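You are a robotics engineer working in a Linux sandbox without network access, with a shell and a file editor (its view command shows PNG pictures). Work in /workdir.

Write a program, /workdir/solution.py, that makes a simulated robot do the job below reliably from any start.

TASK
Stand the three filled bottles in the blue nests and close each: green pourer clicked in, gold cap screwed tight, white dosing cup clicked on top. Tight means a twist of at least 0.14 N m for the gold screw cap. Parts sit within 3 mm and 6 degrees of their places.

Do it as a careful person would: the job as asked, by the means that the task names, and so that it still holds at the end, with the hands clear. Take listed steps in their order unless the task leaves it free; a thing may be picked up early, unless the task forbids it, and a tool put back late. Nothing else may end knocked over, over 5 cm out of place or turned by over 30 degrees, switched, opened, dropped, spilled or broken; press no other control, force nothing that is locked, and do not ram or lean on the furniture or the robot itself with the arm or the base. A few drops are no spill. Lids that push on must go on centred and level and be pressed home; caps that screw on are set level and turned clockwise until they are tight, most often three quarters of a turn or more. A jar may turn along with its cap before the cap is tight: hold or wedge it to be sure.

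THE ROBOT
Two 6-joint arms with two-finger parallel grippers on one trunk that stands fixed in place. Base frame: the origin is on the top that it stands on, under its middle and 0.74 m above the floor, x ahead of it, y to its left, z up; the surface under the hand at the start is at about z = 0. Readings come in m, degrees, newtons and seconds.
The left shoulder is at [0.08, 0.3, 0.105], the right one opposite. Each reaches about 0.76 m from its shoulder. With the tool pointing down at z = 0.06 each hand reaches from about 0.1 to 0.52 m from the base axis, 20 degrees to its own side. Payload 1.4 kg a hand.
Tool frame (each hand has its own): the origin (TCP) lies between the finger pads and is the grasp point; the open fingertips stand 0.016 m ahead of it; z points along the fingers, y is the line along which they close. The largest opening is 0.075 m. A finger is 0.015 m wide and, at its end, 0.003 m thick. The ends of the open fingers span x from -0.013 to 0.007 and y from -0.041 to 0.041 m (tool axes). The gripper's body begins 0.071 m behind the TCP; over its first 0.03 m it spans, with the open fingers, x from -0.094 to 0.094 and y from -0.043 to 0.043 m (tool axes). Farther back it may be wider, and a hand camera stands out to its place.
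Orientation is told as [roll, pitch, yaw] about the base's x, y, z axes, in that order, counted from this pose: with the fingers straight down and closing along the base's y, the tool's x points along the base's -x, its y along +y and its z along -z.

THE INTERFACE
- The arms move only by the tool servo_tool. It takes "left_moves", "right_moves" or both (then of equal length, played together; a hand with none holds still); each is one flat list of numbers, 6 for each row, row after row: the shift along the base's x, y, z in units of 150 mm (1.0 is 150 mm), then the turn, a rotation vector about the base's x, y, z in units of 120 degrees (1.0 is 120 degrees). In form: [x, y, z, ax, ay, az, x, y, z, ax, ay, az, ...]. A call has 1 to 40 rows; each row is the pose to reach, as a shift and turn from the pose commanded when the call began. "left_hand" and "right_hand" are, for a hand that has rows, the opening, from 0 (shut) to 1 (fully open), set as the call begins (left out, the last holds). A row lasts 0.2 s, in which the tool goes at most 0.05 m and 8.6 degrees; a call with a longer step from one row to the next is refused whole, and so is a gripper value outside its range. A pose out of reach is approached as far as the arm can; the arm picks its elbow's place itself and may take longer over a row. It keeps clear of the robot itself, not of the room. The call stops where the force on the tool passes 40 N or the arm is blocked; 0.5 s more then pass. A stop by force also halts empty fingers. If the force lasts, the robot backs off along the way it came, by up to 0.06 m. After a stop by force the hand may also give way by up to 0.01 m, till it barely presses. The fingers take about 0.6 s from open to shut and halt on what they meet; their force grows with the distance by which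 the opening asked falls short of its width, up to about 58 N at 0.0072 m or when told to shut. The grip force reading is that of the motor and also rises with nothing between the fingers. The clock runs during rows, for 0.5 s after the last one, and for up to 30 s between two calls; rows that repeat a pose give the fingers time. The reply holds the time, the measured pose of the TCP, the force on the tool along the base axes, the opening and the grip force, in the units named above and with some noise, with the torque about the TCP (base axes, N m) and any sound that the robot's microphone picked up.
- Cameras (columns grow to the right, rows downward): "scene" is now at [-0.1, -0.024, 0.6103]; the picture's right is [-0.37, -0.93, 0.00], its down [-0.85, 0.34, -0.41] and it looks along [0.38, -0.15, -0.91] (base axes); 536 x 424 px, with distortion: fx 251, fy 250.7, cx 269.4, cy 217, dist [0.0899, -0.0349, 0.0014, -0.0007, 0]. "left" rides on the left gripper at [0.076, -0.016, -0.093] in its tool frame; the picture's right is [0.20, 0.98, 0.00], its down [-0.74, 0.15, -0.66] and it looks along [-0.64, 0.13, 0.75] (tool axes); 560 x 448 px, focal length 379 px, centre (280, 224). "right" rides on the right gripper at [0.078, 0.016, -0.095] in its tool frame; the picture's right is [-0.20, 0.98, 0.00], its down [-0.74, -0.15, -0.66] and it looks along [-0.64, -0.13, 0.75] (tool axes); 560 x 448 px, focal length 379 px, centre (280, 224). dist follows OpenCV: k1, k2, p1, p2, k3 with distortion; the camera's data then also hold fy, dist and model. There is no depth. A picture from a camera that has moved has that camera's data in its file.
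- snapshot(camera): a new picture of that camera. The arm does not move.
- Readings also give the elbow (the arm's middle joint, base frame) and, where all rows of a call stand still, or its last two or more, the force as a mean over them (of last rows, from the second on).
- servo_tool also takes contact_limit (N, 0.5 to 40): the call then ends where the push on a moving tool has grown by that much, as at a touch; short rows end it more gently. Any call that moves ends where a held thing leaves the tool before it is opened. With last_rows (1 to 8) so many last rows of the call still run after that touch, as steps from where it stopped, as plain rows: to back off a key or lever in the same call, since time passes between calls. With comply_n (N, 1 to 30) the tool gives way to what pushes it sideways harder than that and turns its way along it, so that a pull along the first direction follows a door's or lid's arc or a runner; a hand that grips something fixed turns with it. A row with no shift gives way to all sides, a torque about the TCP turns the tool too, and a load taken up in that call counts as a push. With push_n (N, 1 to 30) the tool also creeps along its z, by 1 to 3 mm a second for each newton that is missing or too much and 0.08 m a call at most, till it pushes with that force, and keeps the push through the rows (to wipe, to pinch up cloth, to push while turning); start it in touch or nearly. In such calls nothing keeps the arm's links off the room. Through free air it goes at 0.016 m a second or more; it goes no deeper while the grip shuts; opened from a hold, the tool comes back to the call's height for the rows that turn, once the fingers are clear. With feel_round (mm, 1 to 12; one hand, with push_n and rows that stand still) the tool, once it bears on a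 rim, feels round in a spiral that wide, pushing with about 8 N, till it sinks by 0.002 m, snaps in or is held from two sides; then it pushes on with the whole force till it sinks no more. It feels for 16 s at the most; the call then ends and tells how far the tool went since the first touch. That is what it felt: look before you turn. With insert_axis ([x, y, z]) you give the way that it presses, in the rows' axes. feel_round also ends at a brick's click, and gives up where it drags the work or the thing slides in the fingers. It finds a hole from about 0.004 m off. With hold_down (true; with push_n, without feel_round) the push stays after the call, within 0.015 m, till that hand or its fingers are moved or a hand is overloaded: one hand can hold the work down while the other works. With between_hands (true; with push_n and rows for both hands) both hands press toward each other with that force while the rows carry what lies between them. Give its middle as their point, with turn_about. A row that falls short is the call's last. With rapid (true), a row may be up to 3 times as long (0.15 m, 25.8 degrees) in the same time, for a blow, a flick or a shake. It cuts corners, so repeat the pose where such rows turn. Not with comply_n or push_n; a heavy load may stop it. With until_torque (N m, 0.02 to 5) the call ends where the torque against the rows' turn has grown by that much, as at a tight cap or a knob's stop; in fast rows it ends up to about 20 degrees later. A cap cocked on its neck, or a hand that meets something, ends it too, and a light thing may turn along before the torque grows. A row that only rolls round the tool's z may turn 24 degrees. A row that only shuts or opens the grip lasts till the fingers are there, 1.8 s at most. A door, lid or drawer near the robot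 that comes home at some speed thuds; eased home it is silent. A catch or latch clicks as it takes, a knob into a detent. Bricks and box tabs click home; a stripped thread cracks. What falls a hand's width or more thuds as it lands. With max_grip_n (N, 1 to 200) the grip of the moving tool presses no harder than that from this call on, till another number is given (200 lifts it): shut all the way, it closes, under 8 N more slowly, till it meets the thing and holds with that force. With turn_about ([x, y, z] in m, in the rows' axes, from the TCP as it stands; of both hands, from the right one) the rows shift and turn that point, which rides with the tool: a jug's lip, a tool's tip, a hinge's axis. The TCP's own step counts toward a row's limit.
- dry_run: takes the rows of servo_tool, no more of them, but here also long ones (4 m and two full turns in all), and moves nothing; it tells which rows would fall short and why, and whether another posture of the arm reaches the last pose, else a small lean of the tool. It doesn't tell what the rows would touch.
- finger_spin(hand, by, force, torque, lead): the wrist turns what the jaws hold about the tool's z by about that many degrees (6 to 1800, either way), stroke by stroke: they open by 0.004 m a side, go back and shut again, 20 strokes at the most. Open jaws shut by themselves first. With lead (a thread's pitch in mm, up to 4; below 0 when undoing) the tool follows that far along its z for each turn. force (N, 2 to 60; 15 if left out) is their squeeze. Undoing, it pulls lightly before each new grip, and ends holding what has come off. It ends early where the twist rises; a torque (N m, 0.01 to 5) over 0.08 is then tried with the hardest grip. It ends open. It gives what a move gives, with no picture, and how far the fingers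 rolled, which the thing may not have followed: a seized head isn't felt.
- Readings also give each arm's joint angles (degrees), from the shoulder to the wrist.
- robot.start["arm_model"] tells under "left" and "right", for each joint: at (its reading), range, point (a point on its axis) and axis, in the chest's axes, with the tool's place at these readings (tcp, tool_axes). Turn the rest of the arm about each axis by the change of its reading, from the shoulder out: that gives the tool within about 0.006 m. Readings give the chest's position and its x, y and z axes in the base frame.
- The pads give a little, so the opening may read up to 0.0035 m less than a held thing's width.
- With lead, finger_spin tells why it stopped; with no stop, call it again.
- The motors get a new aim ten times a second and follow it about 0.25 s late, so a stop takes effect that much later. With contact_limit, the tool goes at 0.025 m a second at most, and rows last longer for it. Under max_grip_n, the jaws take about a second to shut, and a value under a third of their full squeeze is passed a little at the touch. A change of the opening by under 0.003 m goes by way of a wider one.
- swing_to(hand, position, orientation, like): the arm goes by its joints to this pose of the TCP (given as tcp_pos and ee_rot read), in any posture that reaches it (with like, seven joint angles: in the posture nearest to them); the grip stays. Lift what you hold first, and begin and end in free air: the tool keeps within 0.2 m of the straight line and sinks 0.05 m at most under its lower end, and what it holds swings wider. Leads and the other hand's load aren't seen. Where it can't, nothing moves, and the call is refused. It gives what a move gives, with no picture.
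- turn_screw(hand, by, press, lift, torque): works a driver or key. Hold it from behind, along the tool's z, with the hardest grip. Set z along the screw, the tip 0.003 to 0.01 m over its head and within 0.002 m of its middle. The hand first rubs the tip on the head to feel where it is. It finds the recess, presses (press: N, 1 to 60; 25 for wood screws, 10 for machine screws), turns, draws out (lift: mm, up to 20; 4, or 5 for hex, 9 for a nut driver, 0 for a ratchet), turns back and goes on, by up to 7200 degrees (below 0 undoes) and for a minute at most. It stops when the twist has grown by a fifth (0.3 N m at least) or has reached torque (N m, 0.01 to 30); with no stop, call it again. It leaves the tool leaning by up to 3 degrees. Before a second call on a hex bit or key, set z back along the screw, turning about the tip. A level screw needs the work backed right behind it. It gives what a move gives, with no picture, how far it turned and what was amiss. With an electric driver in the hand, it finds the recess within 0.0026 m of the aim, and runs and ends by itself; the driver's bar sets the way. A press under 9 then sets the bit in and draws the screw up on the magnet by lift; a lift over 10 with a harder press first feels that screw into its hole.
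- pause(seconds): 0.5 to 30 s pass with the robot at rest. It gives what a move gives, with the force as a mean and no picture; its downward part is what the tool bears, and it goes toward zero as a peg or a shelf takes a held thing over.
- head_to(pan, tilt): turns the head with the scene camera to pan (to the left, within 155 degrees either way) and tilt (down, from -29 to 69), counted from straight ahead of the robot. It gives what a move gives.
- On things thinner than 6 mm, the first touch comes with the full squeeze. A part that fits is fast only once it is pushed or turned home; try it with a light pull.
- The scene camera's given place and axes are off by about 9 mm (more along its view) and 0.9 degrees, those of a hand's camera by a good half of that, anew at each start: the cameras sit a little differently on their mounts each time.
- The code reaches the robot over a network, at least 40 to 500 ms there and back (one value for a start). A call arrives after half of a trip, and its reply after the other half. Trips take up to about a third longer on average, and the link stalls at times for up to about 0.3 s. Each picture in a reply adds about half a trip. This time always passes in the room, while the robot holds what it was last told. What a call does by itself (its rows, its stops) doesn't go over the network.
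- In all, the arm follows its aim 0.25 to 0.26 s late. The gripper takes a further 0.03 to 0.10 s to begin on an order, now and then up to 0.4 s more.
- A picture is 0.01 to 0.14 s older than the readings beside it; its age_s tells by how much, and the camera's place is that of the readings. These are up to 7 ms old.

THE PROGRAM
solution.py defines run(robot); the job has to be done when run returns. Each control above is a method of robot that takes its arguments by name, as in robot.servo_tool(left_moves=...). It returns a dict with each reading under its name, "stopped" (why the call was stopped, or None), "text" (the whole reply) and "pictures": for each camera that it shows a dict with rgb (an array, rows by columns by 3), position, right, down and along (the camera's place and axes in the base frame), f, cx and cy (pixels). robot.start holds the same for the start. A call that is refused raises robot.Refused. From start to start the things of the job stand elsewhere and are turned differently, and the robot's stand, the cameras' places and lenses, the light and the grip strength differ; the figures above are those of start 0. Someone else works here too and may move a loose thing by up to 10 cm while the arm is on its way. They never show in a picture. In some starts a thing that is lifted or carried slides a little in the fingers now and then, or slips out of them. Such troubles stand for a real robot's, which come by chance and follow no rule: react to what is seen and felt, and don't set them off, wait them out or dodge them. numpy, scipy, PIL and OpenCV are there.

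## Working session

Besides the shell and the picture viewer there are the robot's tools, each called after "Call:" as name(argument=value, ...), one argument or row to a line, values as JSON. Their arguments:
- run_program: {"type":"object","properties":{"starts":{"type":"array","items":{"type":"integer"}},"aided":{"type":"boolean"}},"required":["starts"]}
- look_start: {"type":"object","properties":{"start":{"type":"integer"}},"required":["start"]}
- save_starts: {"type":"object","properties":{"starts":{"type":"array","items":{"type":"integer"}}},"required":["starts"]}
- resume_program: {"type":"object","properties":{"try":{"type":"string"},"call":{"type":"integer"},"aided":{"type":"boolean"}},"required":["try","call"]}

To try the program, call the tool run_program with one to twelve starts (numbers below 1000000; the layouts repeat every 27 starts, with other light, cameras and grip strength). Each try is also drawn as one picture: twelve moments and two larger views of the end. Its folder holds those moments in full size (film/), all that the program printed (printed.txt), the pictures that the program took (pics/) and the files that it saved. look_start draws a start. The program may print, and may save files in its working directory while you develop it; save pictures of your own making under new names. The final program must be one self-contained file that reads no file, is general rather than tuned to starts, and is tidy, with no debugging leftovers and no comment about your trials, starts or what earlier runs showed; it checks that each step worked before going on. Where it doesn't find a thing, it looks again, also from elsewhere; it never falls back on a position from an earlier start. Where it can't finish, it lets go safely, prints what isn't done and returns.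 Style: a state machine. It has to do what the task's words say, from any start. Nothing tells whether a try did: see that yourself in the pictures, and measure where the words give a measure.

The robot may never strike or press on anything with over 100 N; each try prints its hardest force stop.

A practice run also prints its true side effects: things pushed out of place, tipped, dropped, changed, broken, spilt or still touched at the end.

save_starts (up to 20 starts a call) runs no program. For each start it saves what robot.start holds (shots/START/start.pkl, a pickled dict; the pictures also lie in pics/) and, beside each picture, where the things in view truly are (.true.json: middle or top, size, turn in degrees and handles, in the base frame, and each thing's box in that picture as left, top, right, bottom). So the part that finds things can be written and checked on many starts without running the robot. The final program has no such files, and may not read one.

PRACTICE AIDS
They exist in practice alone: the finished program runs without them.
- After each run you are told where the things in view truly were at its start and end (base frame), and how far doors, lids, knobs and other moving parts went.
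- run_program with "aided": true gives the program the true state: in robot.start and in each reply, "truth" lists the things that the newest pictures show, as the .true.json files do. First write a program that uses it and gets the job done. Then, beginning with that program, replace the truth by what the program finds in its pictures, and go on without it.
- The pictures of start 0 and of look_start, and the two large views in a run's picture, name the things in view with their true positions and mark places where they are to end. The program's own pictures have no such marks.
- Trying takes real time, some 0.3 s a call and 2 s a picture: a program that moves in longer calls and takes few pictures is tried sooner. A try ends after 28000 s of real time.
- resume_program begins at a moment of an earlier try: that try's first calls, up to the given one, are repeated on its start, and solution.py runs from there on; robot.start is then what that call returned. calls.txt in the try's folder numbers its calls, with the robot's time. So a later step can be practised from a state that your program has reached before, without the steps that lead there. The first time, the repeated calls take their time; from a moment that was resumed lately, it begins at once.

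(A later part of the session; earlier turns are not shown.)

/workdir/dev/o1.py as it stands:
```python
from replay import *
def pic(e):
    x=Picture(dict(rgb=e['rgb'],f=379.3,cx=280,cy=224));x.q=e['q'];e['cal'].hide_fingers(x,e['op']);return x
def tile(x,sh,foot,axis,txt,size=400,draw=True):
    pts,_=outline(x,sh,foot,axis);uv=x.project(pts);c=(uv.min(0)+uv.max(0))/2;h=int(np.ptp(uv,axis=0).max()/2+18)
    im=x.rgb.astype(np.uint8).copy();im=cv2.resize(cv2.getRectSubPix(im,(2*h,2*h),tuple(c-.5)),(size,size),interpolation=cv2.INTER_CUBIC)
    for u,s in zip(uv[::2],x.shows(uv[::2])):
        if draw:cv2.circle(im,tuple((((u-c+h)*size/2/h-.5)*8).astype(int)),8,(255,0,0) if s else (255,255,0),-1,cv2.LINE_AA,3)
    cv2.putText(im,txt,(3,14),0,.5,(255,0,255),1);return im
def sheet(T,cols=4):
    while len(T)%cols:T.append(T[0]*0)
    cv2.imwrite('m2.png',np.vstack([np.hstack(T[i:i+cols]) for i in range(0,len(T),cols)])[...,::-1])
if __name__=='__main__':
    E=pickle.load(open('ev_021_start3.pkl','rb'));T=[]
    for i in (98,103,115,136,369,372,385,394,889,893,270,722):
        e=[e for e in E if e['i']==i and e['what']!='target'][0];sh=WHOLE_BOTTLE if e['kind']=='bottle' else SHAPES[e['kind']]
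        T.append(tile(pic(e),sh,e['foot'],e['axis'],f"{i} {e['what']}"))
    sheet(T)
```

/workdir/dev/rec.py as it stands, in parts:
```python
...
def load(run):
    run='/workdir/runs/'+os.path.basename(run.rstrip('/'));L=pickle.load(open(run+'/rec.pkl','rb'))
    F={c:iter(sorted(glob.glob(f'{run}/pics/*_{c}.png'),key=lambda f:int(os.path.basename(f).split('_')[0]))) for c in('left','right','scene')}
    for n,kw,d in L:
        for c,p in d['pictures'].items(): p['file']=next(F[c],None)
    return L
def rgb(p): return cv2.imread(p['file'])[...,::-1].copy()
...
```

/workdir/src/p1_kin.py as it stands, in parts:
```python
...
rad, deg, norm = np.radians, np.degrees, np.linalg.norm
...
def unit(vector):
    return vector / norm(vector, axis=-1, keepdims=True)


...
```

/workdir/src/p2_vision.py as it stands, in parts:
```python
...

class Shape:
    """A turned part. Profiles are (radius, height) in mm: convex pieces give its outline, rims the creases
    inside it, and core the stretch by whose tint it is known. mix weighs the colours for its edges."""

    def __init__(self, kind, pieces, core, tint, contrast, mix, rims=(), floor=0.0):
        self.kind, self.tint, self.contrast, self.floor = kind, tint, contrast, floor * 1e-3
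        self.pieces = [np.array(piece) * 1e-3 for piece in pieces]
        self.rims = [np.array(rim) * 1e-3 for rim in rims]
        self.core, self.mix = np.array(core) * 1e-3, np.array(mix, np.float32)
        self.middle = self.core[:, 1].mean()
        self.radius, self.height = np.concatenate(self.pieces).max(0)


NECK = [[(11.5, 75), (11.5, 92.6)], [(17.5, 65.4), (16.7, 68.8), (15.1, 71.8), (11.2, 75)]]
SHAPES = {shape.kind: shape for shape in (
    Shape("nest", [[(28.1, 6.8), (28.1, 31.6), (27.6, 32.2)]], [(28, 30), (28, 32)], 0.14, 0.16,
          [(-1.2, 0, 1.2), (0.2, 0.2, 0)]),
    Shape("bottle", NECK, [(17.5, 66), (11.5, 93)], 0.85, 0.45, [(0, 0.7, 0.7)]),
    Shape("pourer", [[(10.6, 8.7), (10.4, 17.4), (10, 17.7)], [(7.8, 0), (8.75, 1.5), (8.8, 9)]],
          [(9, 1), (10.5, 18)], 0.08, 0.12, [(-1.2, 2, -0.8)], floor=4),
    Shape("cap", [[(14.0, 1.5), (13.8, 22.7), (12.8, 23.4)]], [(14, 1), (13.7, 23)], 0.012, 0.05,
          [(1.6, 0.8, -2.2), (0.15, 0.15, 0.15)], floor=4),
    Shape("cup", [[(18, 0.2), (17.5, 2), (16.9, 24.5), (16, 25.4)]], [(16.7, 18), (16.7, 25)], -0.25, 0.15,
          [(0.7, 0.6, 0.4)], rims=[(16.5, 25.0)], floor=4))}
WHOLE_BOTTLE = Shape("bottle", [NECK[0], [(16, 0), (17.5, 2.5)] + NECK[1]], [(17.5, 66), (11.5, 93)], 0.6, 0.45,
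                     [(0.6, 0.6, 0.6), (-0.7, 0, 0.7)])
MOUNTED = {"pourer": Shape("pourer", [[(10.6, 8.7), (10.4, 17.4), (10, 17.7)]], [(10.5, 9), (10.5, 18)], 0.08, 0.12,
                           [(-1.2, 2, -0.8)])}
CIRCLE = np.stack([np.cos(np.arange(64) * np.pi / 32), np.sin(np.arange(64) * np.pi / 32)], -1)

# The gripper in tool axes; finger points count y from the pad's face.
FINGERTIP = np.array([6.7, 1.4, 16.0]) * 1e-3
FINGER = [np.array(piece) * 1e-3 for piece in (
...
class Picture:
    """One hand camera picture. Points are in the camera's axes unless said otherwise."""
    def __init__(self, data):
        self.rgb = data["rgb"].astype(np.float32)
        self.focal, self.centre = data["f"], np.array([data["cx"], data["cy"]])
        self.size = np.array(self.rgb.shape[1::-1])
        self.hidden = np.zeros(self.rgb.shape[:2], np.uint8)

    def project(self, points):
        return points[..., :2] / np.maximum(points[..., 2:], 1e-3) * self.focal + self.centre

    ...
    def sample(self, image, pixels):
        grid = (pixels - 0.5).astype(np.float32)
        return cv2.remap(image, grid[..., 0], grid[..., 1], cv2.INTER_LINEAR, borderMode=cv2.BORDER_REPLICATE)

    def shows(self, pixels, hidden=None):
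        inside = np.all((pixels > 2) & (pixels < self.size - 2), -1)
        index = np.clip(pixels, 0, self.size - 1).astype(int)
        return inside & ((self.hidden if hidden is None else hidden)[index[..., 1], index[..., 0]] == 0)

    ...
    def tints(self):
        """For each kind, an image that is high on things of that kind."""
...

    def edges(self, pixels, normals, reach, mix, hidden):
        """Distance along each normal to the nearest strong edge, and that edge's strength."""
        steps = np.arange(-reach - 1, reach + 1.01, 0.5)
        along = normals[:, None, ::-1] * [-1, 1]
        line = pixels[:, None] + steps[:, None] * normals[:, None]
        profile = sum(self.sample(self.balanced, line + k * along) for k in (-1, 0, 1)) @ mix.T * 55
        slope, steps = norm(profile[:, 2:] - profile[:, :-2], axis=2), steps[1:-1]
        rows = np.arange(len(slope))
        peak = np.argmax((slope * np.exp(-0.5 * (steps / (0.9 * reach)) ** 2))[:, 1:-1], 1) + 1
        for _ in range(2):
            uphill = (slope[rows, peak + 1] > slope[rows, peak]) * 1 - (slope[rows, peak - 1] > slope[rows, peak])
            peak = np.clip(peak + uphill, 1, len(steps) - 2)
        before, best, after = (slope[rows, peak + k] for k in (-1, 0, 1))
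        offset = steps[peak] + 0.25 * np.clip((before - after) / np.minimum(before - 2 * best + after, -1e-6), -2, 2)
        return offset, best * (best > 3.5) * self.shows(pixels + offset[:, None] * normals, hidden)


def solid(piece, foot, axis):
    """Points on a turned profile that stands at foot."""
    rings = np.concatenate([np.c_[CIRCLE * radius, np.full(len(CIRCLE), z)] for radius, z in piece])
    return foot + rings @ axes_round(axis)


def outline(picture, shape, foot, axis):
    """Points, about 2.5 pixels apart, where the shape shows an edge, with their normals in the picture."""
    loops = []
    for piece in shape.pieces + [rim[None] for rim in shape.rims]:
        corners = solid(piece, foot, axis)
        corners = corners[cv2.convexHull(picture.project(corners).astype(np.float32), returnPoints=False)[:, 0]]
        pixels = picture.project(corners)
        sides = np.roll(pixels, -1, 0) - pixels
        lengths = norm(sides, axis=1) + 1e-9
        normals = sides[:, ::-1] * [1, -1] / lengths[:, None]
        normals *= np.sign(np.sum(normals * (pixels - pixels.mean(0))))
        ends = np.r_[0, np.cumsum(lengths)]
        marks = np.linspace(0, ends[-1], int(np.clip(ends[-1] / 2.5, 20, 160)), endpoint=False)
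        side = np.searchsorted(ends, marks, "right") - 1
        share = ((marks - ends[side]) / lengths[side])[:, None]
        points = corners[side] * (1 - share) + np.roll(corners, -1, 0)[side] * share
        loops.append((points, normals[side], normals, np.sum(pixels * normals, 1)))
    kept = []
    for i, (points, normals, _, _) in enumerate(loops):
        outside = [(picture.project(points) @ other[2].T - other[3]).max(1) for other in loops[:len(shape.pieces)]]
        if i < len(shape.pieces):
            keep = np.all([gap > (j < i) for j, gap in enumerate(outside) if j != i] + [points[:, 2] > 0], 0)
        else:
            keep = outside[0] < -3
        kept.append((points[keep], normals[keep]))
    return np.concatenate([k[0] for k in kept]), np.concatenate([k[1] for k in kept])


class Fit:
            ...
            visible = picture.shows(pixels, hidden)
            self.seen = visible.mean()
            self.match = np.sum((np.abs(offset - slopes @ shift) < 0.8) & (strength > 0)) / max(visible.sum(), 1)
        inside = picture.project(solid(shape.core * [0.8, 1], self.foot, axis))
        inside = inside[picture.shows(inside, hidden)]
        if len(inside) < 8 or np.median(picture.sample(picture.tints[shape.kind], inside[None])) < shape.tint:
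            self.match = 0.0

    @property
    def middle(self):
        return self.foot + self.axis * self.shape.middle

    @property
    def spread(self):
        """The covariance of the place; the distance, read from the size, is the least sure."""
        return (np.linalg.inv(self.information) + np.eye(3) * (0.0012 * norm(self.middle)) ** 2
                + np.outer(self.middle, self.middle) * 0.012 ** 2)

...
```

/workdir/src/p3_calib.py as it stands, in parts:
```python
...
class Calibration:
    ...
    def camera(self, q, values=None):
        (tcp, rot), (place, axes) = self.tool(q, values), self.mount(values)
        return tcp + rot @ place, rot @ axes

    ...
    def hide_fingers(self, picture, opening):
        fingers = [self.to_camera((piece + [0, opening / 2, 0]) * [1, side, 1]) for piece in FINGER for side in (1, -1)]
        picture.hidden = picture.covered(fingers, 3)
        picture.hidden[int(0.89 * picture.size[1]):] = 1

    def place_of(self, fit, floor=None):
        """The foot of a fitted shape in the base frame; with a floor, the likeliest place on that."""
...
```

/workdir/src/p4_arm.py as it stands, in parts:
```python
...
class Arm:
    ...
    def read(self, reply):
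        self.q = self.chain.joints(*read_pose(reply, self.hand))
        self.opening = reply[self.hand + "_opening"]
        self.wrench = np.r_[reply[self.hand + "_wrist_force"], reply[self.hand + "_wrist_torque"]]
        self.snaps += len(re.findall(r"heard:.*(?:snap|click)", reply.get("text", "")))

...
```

View /workdir/dev/m2.png

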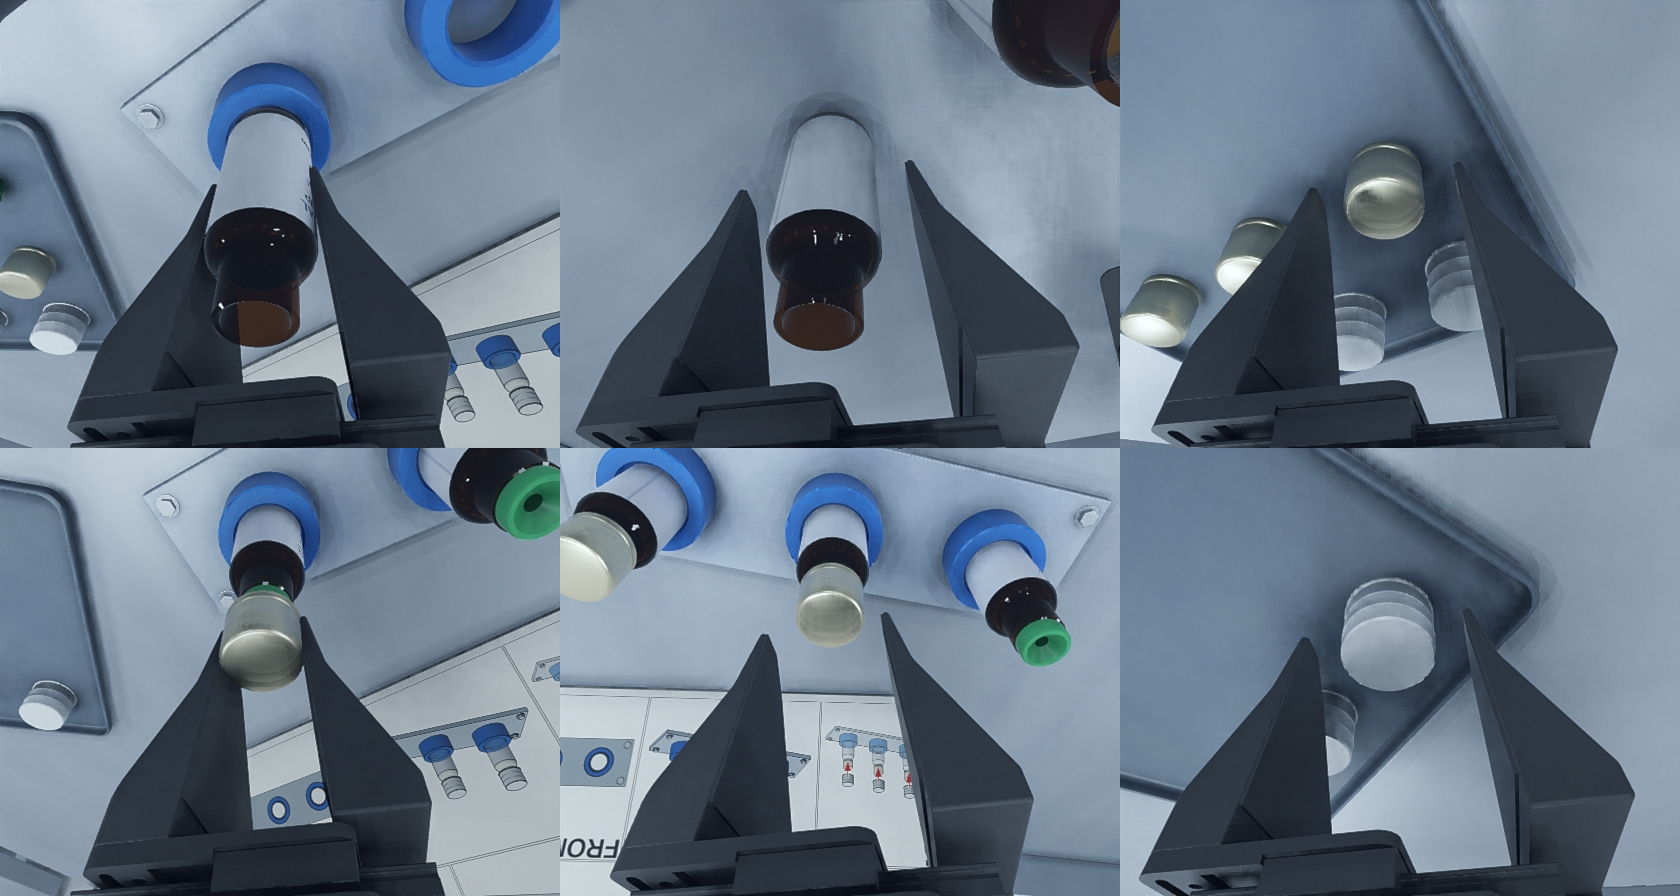

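```bash
cd /workdir/dev && export OMP_NUM_THREADS=1 && cp -r ../src ../dev/src_021 && cat v7.py && python -c "
from o1 import *
E=pickle.load(open('ev_021_start3.pkl','rb'))
seen={}
for e in E:
  for t in e['truth']: seen.setdefault(t['name'],t)
for t in seen.values():print(t)
# close crops, several channels
T=[]
for i in (889,905,911,936):
    e=[e for e in E if e['i']==i][-1];x=pic(e);u=x.project(e['foot']+e['axis']*.012)
    if i in(905,911):u=np.array([262,215.])
    T.append(cv2.resize(cv2.getRectSubPix(e['rgb'],(150,150),tuple(u)),(450,450),interpolation=cv2.INTER_CUBIC))
for i in (369,385,722,248):
    e=[e for e in E if e['i']==i][-1];x=pic(e);u=x.project(e['foot']+e['axis']*.012)
    T.append(cv2.resize(cv2.getRectSubPix(e['rgb'],(150,150),tuple(u)),(450,450),interpolation=cv2.INTER_CUBIC))
sheet(T,4)
"
```

```text
import sys,time,pickle;sys.path[:0]=['/workdir/src']
from p3_calib import *
from rec import *
from multiprocessing import Pool
np.set_printoptions(precision=2,suppress=True,linewidth=170)
WORD=dict(bottle='amber',pourer='pourer',cap='gold',cup='dosing')
RUNS=['018_start15','018_start25']+[f'019_start{i}' for i in(1,3,5,8,16,20,22,26)]
def prep(run):
    L=load(run);S=[d for n,kw,d in L if n=='snapshot'][:-1];h=list(S[0]['pictures'])[0];cal=Calibration(Chain(h),h,L[0][2]);P=[]
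    for d in S:
        p=d['pictures'][h];p['rgb']=rgb(p);x=Picture(p);x.q=cal.joints_of(p);P.append(x)
    cal.learn_mount(P,.075)
    for x in P: cal.hide_fingers(x,.075)
    T={tuple(t['centre']):k for n,kw,d in L for t in things(d) for k,w in WORD.items() if w in t['name']}
    return cal,P,T
def one(run):
    cal,P,T=prep(run);t0=time.time();th=map_out(cal,P);r=cal.adjust(th);o=f'{run} t={time.time()-t0:.0f} n={len(r)} res {np.percentile(r,[50,90,100])} off {deg(cal.values[1:13])} {cal.values[13:]*1e3}\n  '
    dz={k:[] for k in SHAPES}
    for t in sorted(th,key=lambda t:t.kind):
        c=[np.array(x[:2]) for x,k in T.items() if k==t.kind];e=min((t.foot[:2]-x for x in c),key=norm) if c else t.foot[:2]
        o+=f'{t.kind[:3]}{len(t.fits)}({e[0]*1e3:.0f},{e[1]*1e3:.0f},{t.foot[2]*1e3:.0f}) '
        for f in t.fits:
            pl,ax=cal.camera(f.picture.q);dz[t.kind].append((norm(f.middle)/norm(t.foot+UP*t.shape.middle-pl)-1)*100)
    return o+'\n   depth% '+' '.join(f'{k} {np.median(v):.1f}+-{np.std(v):.1f}' for k,v in dz.items())
if __name__=='__main__':
    for o in Pool(2).map(one,sys.argv[1:] or RUNS):print(o)
{'name': 'filled amber bottle', 'centre': [0.117, -0.085, 0.047], 'size': [0.035, 0.035, 0.093], 'yaw': -105.0, 'tilt': 0, 'foot_top_z': [0.0, 0.093]}
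{'name': 'green pourer', 'centre': [0.14, -0.459, 0.013], 'size': [0.022, 0.022, 0.018], 'yaw': 145.0, 'tilt': 0, 'foot_top_z': [0.004, 0.022]}
{'name': 'gold screw cap', 'centre': [0.194, -0.497, 0.016], 'size': [0.028, 0.028, 0.024], 'yaw': 145.0, 'tilt': 0, 'foot_top_z': [0.004, 0.028]}
{'name': 'white dosing cup', 'centre': [0.249, -0.534, 0.017], 'size': [0.034, 0.034, 0.026], 'yaw': 145.0, 'tilt': 0, 'foot_top_z': [0.004, 0.03]}
{'name': 'leaflet', 'centre': [0.46, -0.266, 0.133], 'size': [0.42, 0.193, 0.265], 'yaw': -80.0, 'tilt': 0, 'foot_top_z': [0.0, 0.265]}
{'name': 'grey closure tray', 'centre': [0.157, -0.551, 0.006], 'size': [0.22, 0.22, 0.012], 'yaw': -125.0, 'tilt': 0, 'foot_top_z': [0.0, 0.012]}
```

View /workdir/dev/m2.png

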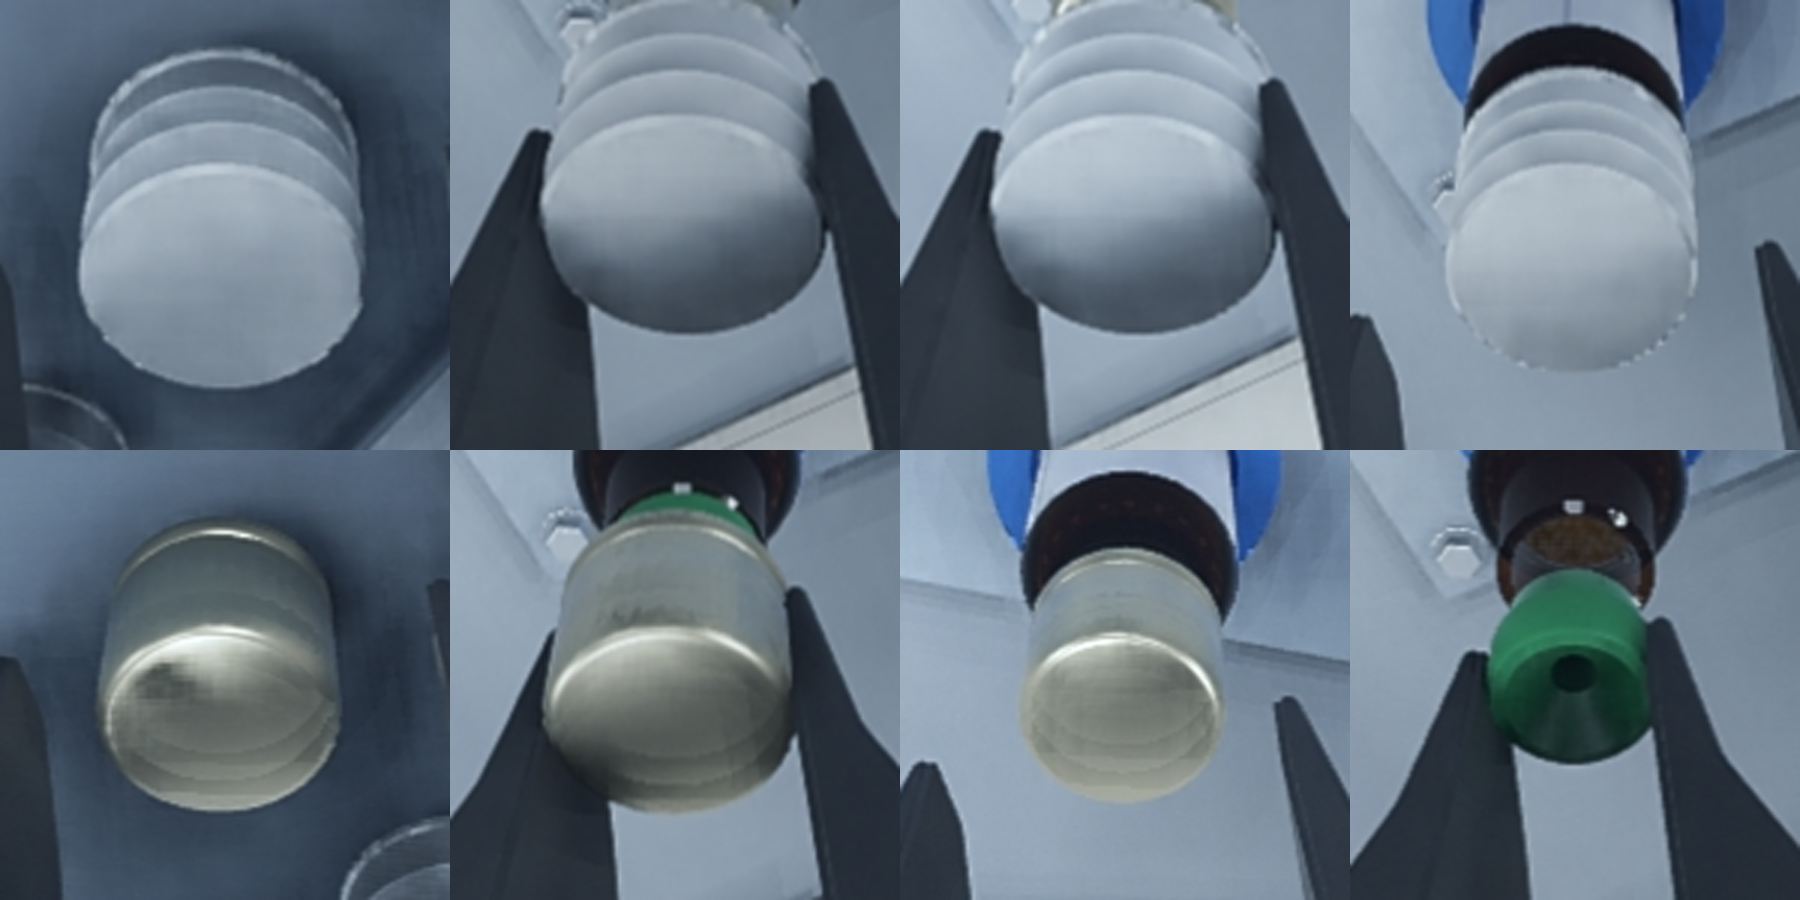

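```bash
cd /workdir && python - <<'EOF'
s=open('src/p2_vision.py').read()
a=s.index('class Shape:');b=s.index('CIRCLE = np.stack')
s=s[:a]+'''class Shape:
    """A turned part. Profiles are (radius, height) in mm: convex pieces give its outline, and core the stretch by
    whose tint it is known. Rims are rings on its wall, each with the sign of the change of shade above it."""

    def __init__(self, kind, pieces, core, tint, contrast, rims=(), floor=0.0, bulk=None):
        self.kind, self.tint, self.contrast, self.floor = kind, tint, contrast, floor * 1e-3
        self.pieces = [np.array(piece) * 1e-3 for piece in pieces]
        self.bulk = [np.array(piece) * 1e-3 for piece in bulk or pieces]
        self.rims = [(np.array([[radius, z]]) * 1e-3, sign) for radius, z, sign in rims]
        self.core = np.array(core) * 1e-3
        self.middle = self.core[:, 1].mean()
        self.radius, self.height = np.concatenate(self.bulk).max(0)


NECK, SHOULDER_SLOPE = [(11.5, 75), (11.5, 92.6)], [(17.5, 65.4), (16.7, 68.8), (15.1, 71.8), (11.2, 75)]
BOTTLE_LOOKS = ("bottle", [NECK, SHOULDER_SLOPE], [(17.5, 66), (11.5, 93)], 0.85, 0.45)
BOTTLE_BULK = [NECK, [(17.5, 0)] + SHOULDER_SLOPE]
POURER_HEAD, POURER_PLUG = [(10.6, 8.7), (10.4, 17.4), (10, 17.7)], [(7.8, 0), (8.75, 1.5), (8.8, 9)]
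SHAPES = {shape.kind: shape for shape in (
    Shape("nest", [[(28.1, 6.8), (28.1, 31.6), (27.6, 32.2)]], [(28, 30), (28, 32)], 0.14, 0.16),
    Shape(*BOTTLE_LOOKS, bulk=BOTTLE_BULK),
    Shape("pourer", [POURER_HEAD, POURER_PLUG], [(9, 1), (10.5, 18)], 0.08, 0.12, floor=4),
    Shape("cap", [[(14.0, 1.5), (13.8, 22.7), (12.8, 23.4)]], [(14, 1), (13.7, 23)], 0.012, 0.05, floor=4),
    Shape("cup", [[(18, 0.2), (17.5, 2), (16.9, 24.5), (16, 25.4)]], [(16.7, 18), (16.7, 25)], -0.25, 0.15,
          rims=[(16.9, 24.6, 1)], floor=4))}
CLOSE_SHAPES = dict(
    SHAPES, bottle=Shape(*BOTTLE_LOOKS, rims=[(17.6, 5, -1)], bulk=BOTTLE_BULK),
    cup=Shape("cup", [[(18, 0.2), (17.5, 2), (16.9, 24.5), (16, 25.4)]], [(16.7, 18), (16.7, 25)], -0.7, 0.15,
              rims=[(17.3, 9, 1), (17.1, 16.5, 1), (16.9, 24.6, 1)], floor=4))
MOUNTED_SHAPES = dict(CLOSE_SHAPES, bottle=SHAPES["bottle"],
                      pourer=Shape("pourer", [POURER_HEAD], [(10.5, 9), (10.5, 18)], 0.08, 0.12))
'''+s[b:]
s=s.replace('''        self.hidden = np.zeros(self.rgb.shape[:2], np.uint8)

''','''        self.hidden = np.zeros(self.rgb.shape[:2], np.uint8)
        self.gradients = {}

''',1)
a=s.index('    def edges(self');b=s.index('def solid(')
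s=s[:a]+'''    def shade(self, kind):
        """An image in which a clear edge of a thing of that kind steps up by about 1 a pixel toward the thing."""
        red, green, blue = cv2.split(self.balanced)
        if kind == "cap":
            return 110 * (np.minimum(red, green) - blue) / (red + green + blue + 0.5)
        weights = {"nest": (-14, 0, 12), "bottle": (0, -7, -7), "pourer": (-14, 24, -10), "cup": (16, 14, 8)}[kind]
        return self.balanced @ np.array(weights, np.float32)

    def steps(self, kind, pixels, normals, signs):
        """How steeply the shade changes across the normals: in the sense of the signs, or either way for 0."""
        if kind not in self.gradients:
            shade = cv2.GaussianBlur(self.shade(kind), (0, 0), 0.7)
            self.gradients[kind] = np.stack(np.gradient(shade)[::-1], -1)
        rise = -np.sum(self.sample(self.gradients[kind], pixels) * normals, -1)
        return np.where(signs == 0, np.abs(rise), signs * rise)

    def edges(self, kind, pixels, normals, signs, reach, hidden):
        """Distance along each normal to the nearest strong edge, and that edge's strength."""
        marks = np.arange(-reach - 0.5, reach + 0.51, 0.5)
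        normals, along = normals[:, None], normals[:, None, ::-1] * [-1, 1]
        line = pixels[:, None] + marks[:, None] * normals
        slope = sum(self.steps(kind, line + k * along, normals, signs[:, None]) for k in (-1, 0, 1)) / 3
        rows = np.arange(len(slope))
        peak = np.argmax((slope * np.exp(-0.5 * (marks / (0.9 * reach)) ** 2))[:, 1:-1], 1) + 1
        for _ in range(2):
            uphill = (slope[rows, peak + 1] > slope[rows, peak]) * 1 - (slope[rows, peak - 1] > slope[rows, peak])
            peak = np.clip(peak + uphill, 1, len(marks) - 2)
        before, best, after = (slope[rows, peak + k] for k in (-1, 0, 1))
        offset = marks[peak] + 0.25 * np.clip((before - after) / np.minimum(before - 2 * best + after, -1e-6), -2, 2)
        return offset, np.clip(best, 0, 1) * self.shows(pixels + offset[:, None] * normals[:, 0], hidden)


'''+s[b:]
s=s.replace('''where the shape shows an edge, with their normals in the picture."""
    loops = []
    for piece in shape.pieces + [rim[None] for rim in shape.rims]:''','''where the shape shows an edge, with their normals in the picture and signs."""
    loops = []
    for piece in shape.pieces + [ring for ring, _ in shape.rims]:''')
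a=s.index('    kept = []\n    for i, (points');b=s.index('    @property\n    def middle')
s=s[:a]+'''    signs = [int(shape.kind != "cup")] * len(shape.pieces) + [sign for _, sign in shape.rims]
    kept = []
    for i, (points, normals, _, _) in enumerate(loops):
        if i < len(shape.pieces):
            outside = [(picture.project(points) @ other[2].T - other[3]).max(1) for other in loops[:len(shape.pieces)]]
            keep = np.all([gap > (j < i) for j, gap in enumerate(outside) if j != i] + [points[:, 2] > 0], 0)
        else:
            keep = np.sum(unit(points - points.mean(0)) * unit(np.cross(axis, np.cross(axis, points))), 1) > 0.45
        kept.append((points[keep], normals[keep], np.full(keep.sum(), signs[i])))
    return [np.concatenate(column) for column in zip(*kept)]


def scan(picture, shape, foot, axis, spans, hidden=None):
    """The foot at which the outline meets the most edges, among shifts of up to plus or minus each span."""
    points, normals, signs = outline(picture, shape, foot, axis)
    if len(points) < 8:
        return foot
    step = 1.3 * norm(foot + axis * shape.middle) / picture.focal
    shares = [np.linspace(-1, 1, 2 * int(norm(span) / step) + 3) for span in spans]
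    shares = np.stack(np.meshgrid(*shares), -1).reshape(-1, len(spans))
    scores = []
    for shifts in np.array_split(shares @ spans, len(shares) // 2000 + 1):
        pixels = picture.project((points[::2] + shifts[:, None]).astype(np.float32))
        visible = picture.shows(pixels, hidden)
        strength = np.clip(picture.steps(shape.kind, pixels, normals[::2], signs[::2]), -1, 1)
        scores.append(np.sum(strength * visible, 1) / (visible.sum(1) + 0.1 * len(points)))
    return foot + shares[np.argmax(np.concatenate(scores) - 0.01 * norm(shares, axis=1))] @ spans


class Fit:
    """A shape fitted to the edges in a picture: its foot, how well that is known, and how well it matches."""

    def __init__(self, picture, shape, foot, axis, hidden=None, prior=None, reaches=(6, 4, 2.5, 2)):
        prior = np.eye(3) / 0.03 ** 2 if prior is None else prior
        self.picture, self.shape, self.foot, self.axis = picture, shape, foot, axis
        self.match = self.seen = 0.0
        for reach in reaches:
            points, normals, signs = outline(picture, shape, self.foot, axis)
            if len(points) < 8 or self.middle[2] < 0.04:
                self.match = 0.0
                return
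            pixels = picture.project(points)
            offset, strength = picture.edges(shape.kind, pixels, normals, signs, reach, hidden)
            slopes = np.c_[normals, -np.sum(normals * points[:, :2] / points[:, 2:], 1)] * picture.focal / points[:, 2:]
            shift = np.zeros(3)
            for scale in (reach / 2, reach / 3, reach / 3):
                weight = strength / (1 + ((offset - slopes @ shift) / scale) ** 2) ** 2
                self.information = slopes.T @ (slopes * weight[:, None]) + np.eye(3)
                pull = slopes.T @ (weight * offset) + prior @ (foot - self.foot)
                shift = np.linalg.solve(self.information + prior, pull)
            self.foot = self.foot + shift
            visible = picture.shows(pixels, hidden)
            self.seen = visible.mean()
            self.match = np.sum((np.abs(offset - slopes @ shift) < 0.9) * np.minimum(2 * strength, 1)) / max(visible.sum(), 1)
        inside = picture.project(solid(shape.core * [0.8, 1], self.foot, axis))
        inside = inside[picture.shows(inside, hidden)]
        if len(inside) < 8 or np.median(picture.sample(picture.tints[shape.kind], inside[None])) < shape.tint:
            self.match = 0.0

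'''+s[b:]
open('src/p2_vision.py','w').write(s)
EOF
cd dev; cat > o1.py <<'EOF'
import sys,pickle,copy;sys.path[:0]=['/workdir/src']
from p3_calib import *
from rec import *
np.set_printoptions(precision=2,suppress=True,linewidth=200)
def pic(e):
    x=Picture(dict(rgb=e['rgb'],f=e.get('f',379.3),cx=280,cy=224));x.q=e['q'];e['cal'].hide_fingers(x,e['op']);return x
def tile(x,sh,foot,axis,txt,size=400,draw=True,im=None):
    pts=outline(x,sh,foot,axis)[0];uv=x.project(pts);c=(uv.min(0)+uv.max(0))/2;h=int(np.ptp(uv,axis=0).max()/2+18)
    im=x.rgb.astype(np.uint8).copy() if im is None else im;im=cv2.resize(cv2.getRectSubPix(im,(2*h,2*h),tuple(c-.5)),(size,size),interpolation=cv2.INTER_CUBIC)
    for u,s in zip(uv[::2],x.shows(uv[::2])):
        if draw:cv2.circle(im,tuple((((u-c+h)*size/2/h-.5)*8).astype(int)),8,(255,0,0) if s else (255,255,0),-1,cv2.LINE_AA,3)
    cv2.putText(im,txt,(3,14),0,.5,(255,0,255),1);return im
def sheet(T,cols=4):
    while len(T)%cols:T.append(T[0]*0)
    cv2.imwrite('m2.png',np.vstack([np.hstack(T[i:i+cols]) for i in range(0,len(T),cols)])[...,::-1])
EOF
cat > o3.py <<'EOF'
from o1 import *
import time
E=pickle.load(open('ev_021_start3.pkl','rb'));T=[]
print(load('021_start3')[0][2]['pictures']['right']['f'])
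for e in E:
    if e['what'] not in('grasp','gripped'):continue
    x=pic(e);c=e['cal'];sh=CLOSE_SHAPES[e['kind']];pl,ax=c.camera(x.q);f0=(np.r_[e['expect'][:2],sh.floor]-pl)@ax;t0=time.time()
    f=Fit(x,sh,scan(x,sh,f0,ax[2],ax*np.array([[.005],[.005],[.004]])),ax[2],reaches=(2.5,2,2))
    p,n,s=outline(x,sh,f.foot,f.axis);o,st=x.edges(sh.kind,x.project(p),n,s,2,None);raw=x.steps(sh.kind,x.project(p)[None],n,s)[0][st>0]
    print(e['i'],e['what'],e['kind'],f'm{f.match:.2f} s{f.seen:.2f} t{time.time()-t0:.2f}',(c.place_of(f)-np.r_[e['expect'][:2],sh.floor])*1e3,np.percentile(raw,[10,50,90]))
    if e['i'] in(53,98,103,234,369,611,615,792,889,893,946,1004):T.append(tile(x,sh,f.foot,f.axis,str(e['i'])))
sheet(T)
EOF
OMP_NUM_THREADS=1 python o3.py
```

```text
379.3
53 grasp bottle m0.69 s1.00 t0.16 [-0.53 -0.55  0.75] [0.65 2.14 4.26]
57 gripped bottle m0.71 s0.63 t0.18 [ 0.71 -0.55  0.26] [0.58 2.31 4.38]
98 grasp bottle m0.70 s1.00 t0.15 [-0.86 -0.84  2.71] [0.7  2.52 4.32]
103 gripped bottle m0.81 s0.60 t0.19 [ 0.5  -3.35  2.66] [0.89 3.19 4.34]
161 grasp bottle m0.71 s1.00 t0.16 [-1.15 -1.01  2.38] [0.65 2.45 4.63]
165 gripped bottle m0.73 s0.62 t0.20 [ 0.76 -2.86  2.38] [0.52 2.94 4.67]
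234 grasp pourer m0.95 s1.00 t0.04 [ 0.34  0.19 -0.81] [0.69 1.28 1.45]
240 gripped pourer m0.95 s0.55 t0.05 [ 0.17 -1.25 -1.35] [0.66 0.79 1.41]
270 grasp pourer m0.00 s1.00 t0.04 [-0.78  1.47 -0.86] [-0.02  0.01  0.04]
285 grasp pourer m0.95 s1.00 t0.04 [0.82 1.94 2.22] [0.5  0.84 1.23]
289 gripped pourer m0.79 s0.53 t0.04 [-0.21  0.75  1.13] [0.32 0.5  1.06]
327 grasp pourer m0.95 s1.00 t0.04 [ 0.02  0.93 -0.81] [0.82 1.4  1.76]
333 gripped pourer m1.00 s0.56 t0.04 [-0.1  -1.17 -1.06] [0.76 0.86 1.49]
369 grasp cap m0.92 s1.00 t0.06 [-1.3   2.09  1.97] [1.75 2.42 3.37]
372 gripped cap m0.92 s0.55 t0.06 [-2.34  5.2   2.19] [1.78 2.68 3.44]
611 grasp cap m0.91 s1.00 t0.06 [-1.15  3.02  3.47] [1.57 2.39 3.19]
615 gripped cap m0.98 s0.52 t0.06 [-0.72  3.43  3.53] [1.62 2.6  3.19]
792 grasp cap m0.91 s1.00 t0.06 [-0.63  2.89  3.48] [1.49 2.39 3.95]
798 gripped cap m0.98 s0.50 t0.06 [-0.31  3.52  4.04] [1.67 2.78 3.54]
889 grasp cup m0.88 s1.00 t0.13 [-0.41  0.01 -0.61] [3.03 4.83 8.8 ]
893 gripped cup m0.88 s0.75 t0.12 [ 0.55 -0.43 -0.39] [1.62 4.35 7.49]
946 grasp cup m0.82 s1.00 t0.12 [-0.26  0.85  0.2 ] [3.1  5.07 8.96]
950 gripped cup m0.90 s0.75 t0.12 [0.25 0.17 0.71] [2.87 4.72 6.44]
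998 grasp cup m0.87 s1.00 t0.12 [0.17 1.21 0.58] [3.04 4.83 8.87]
1004 gripped cup m0.80 s0.79 t0.12 [0.8  1.72 1.24] [2.97 4.48 6.26]
```

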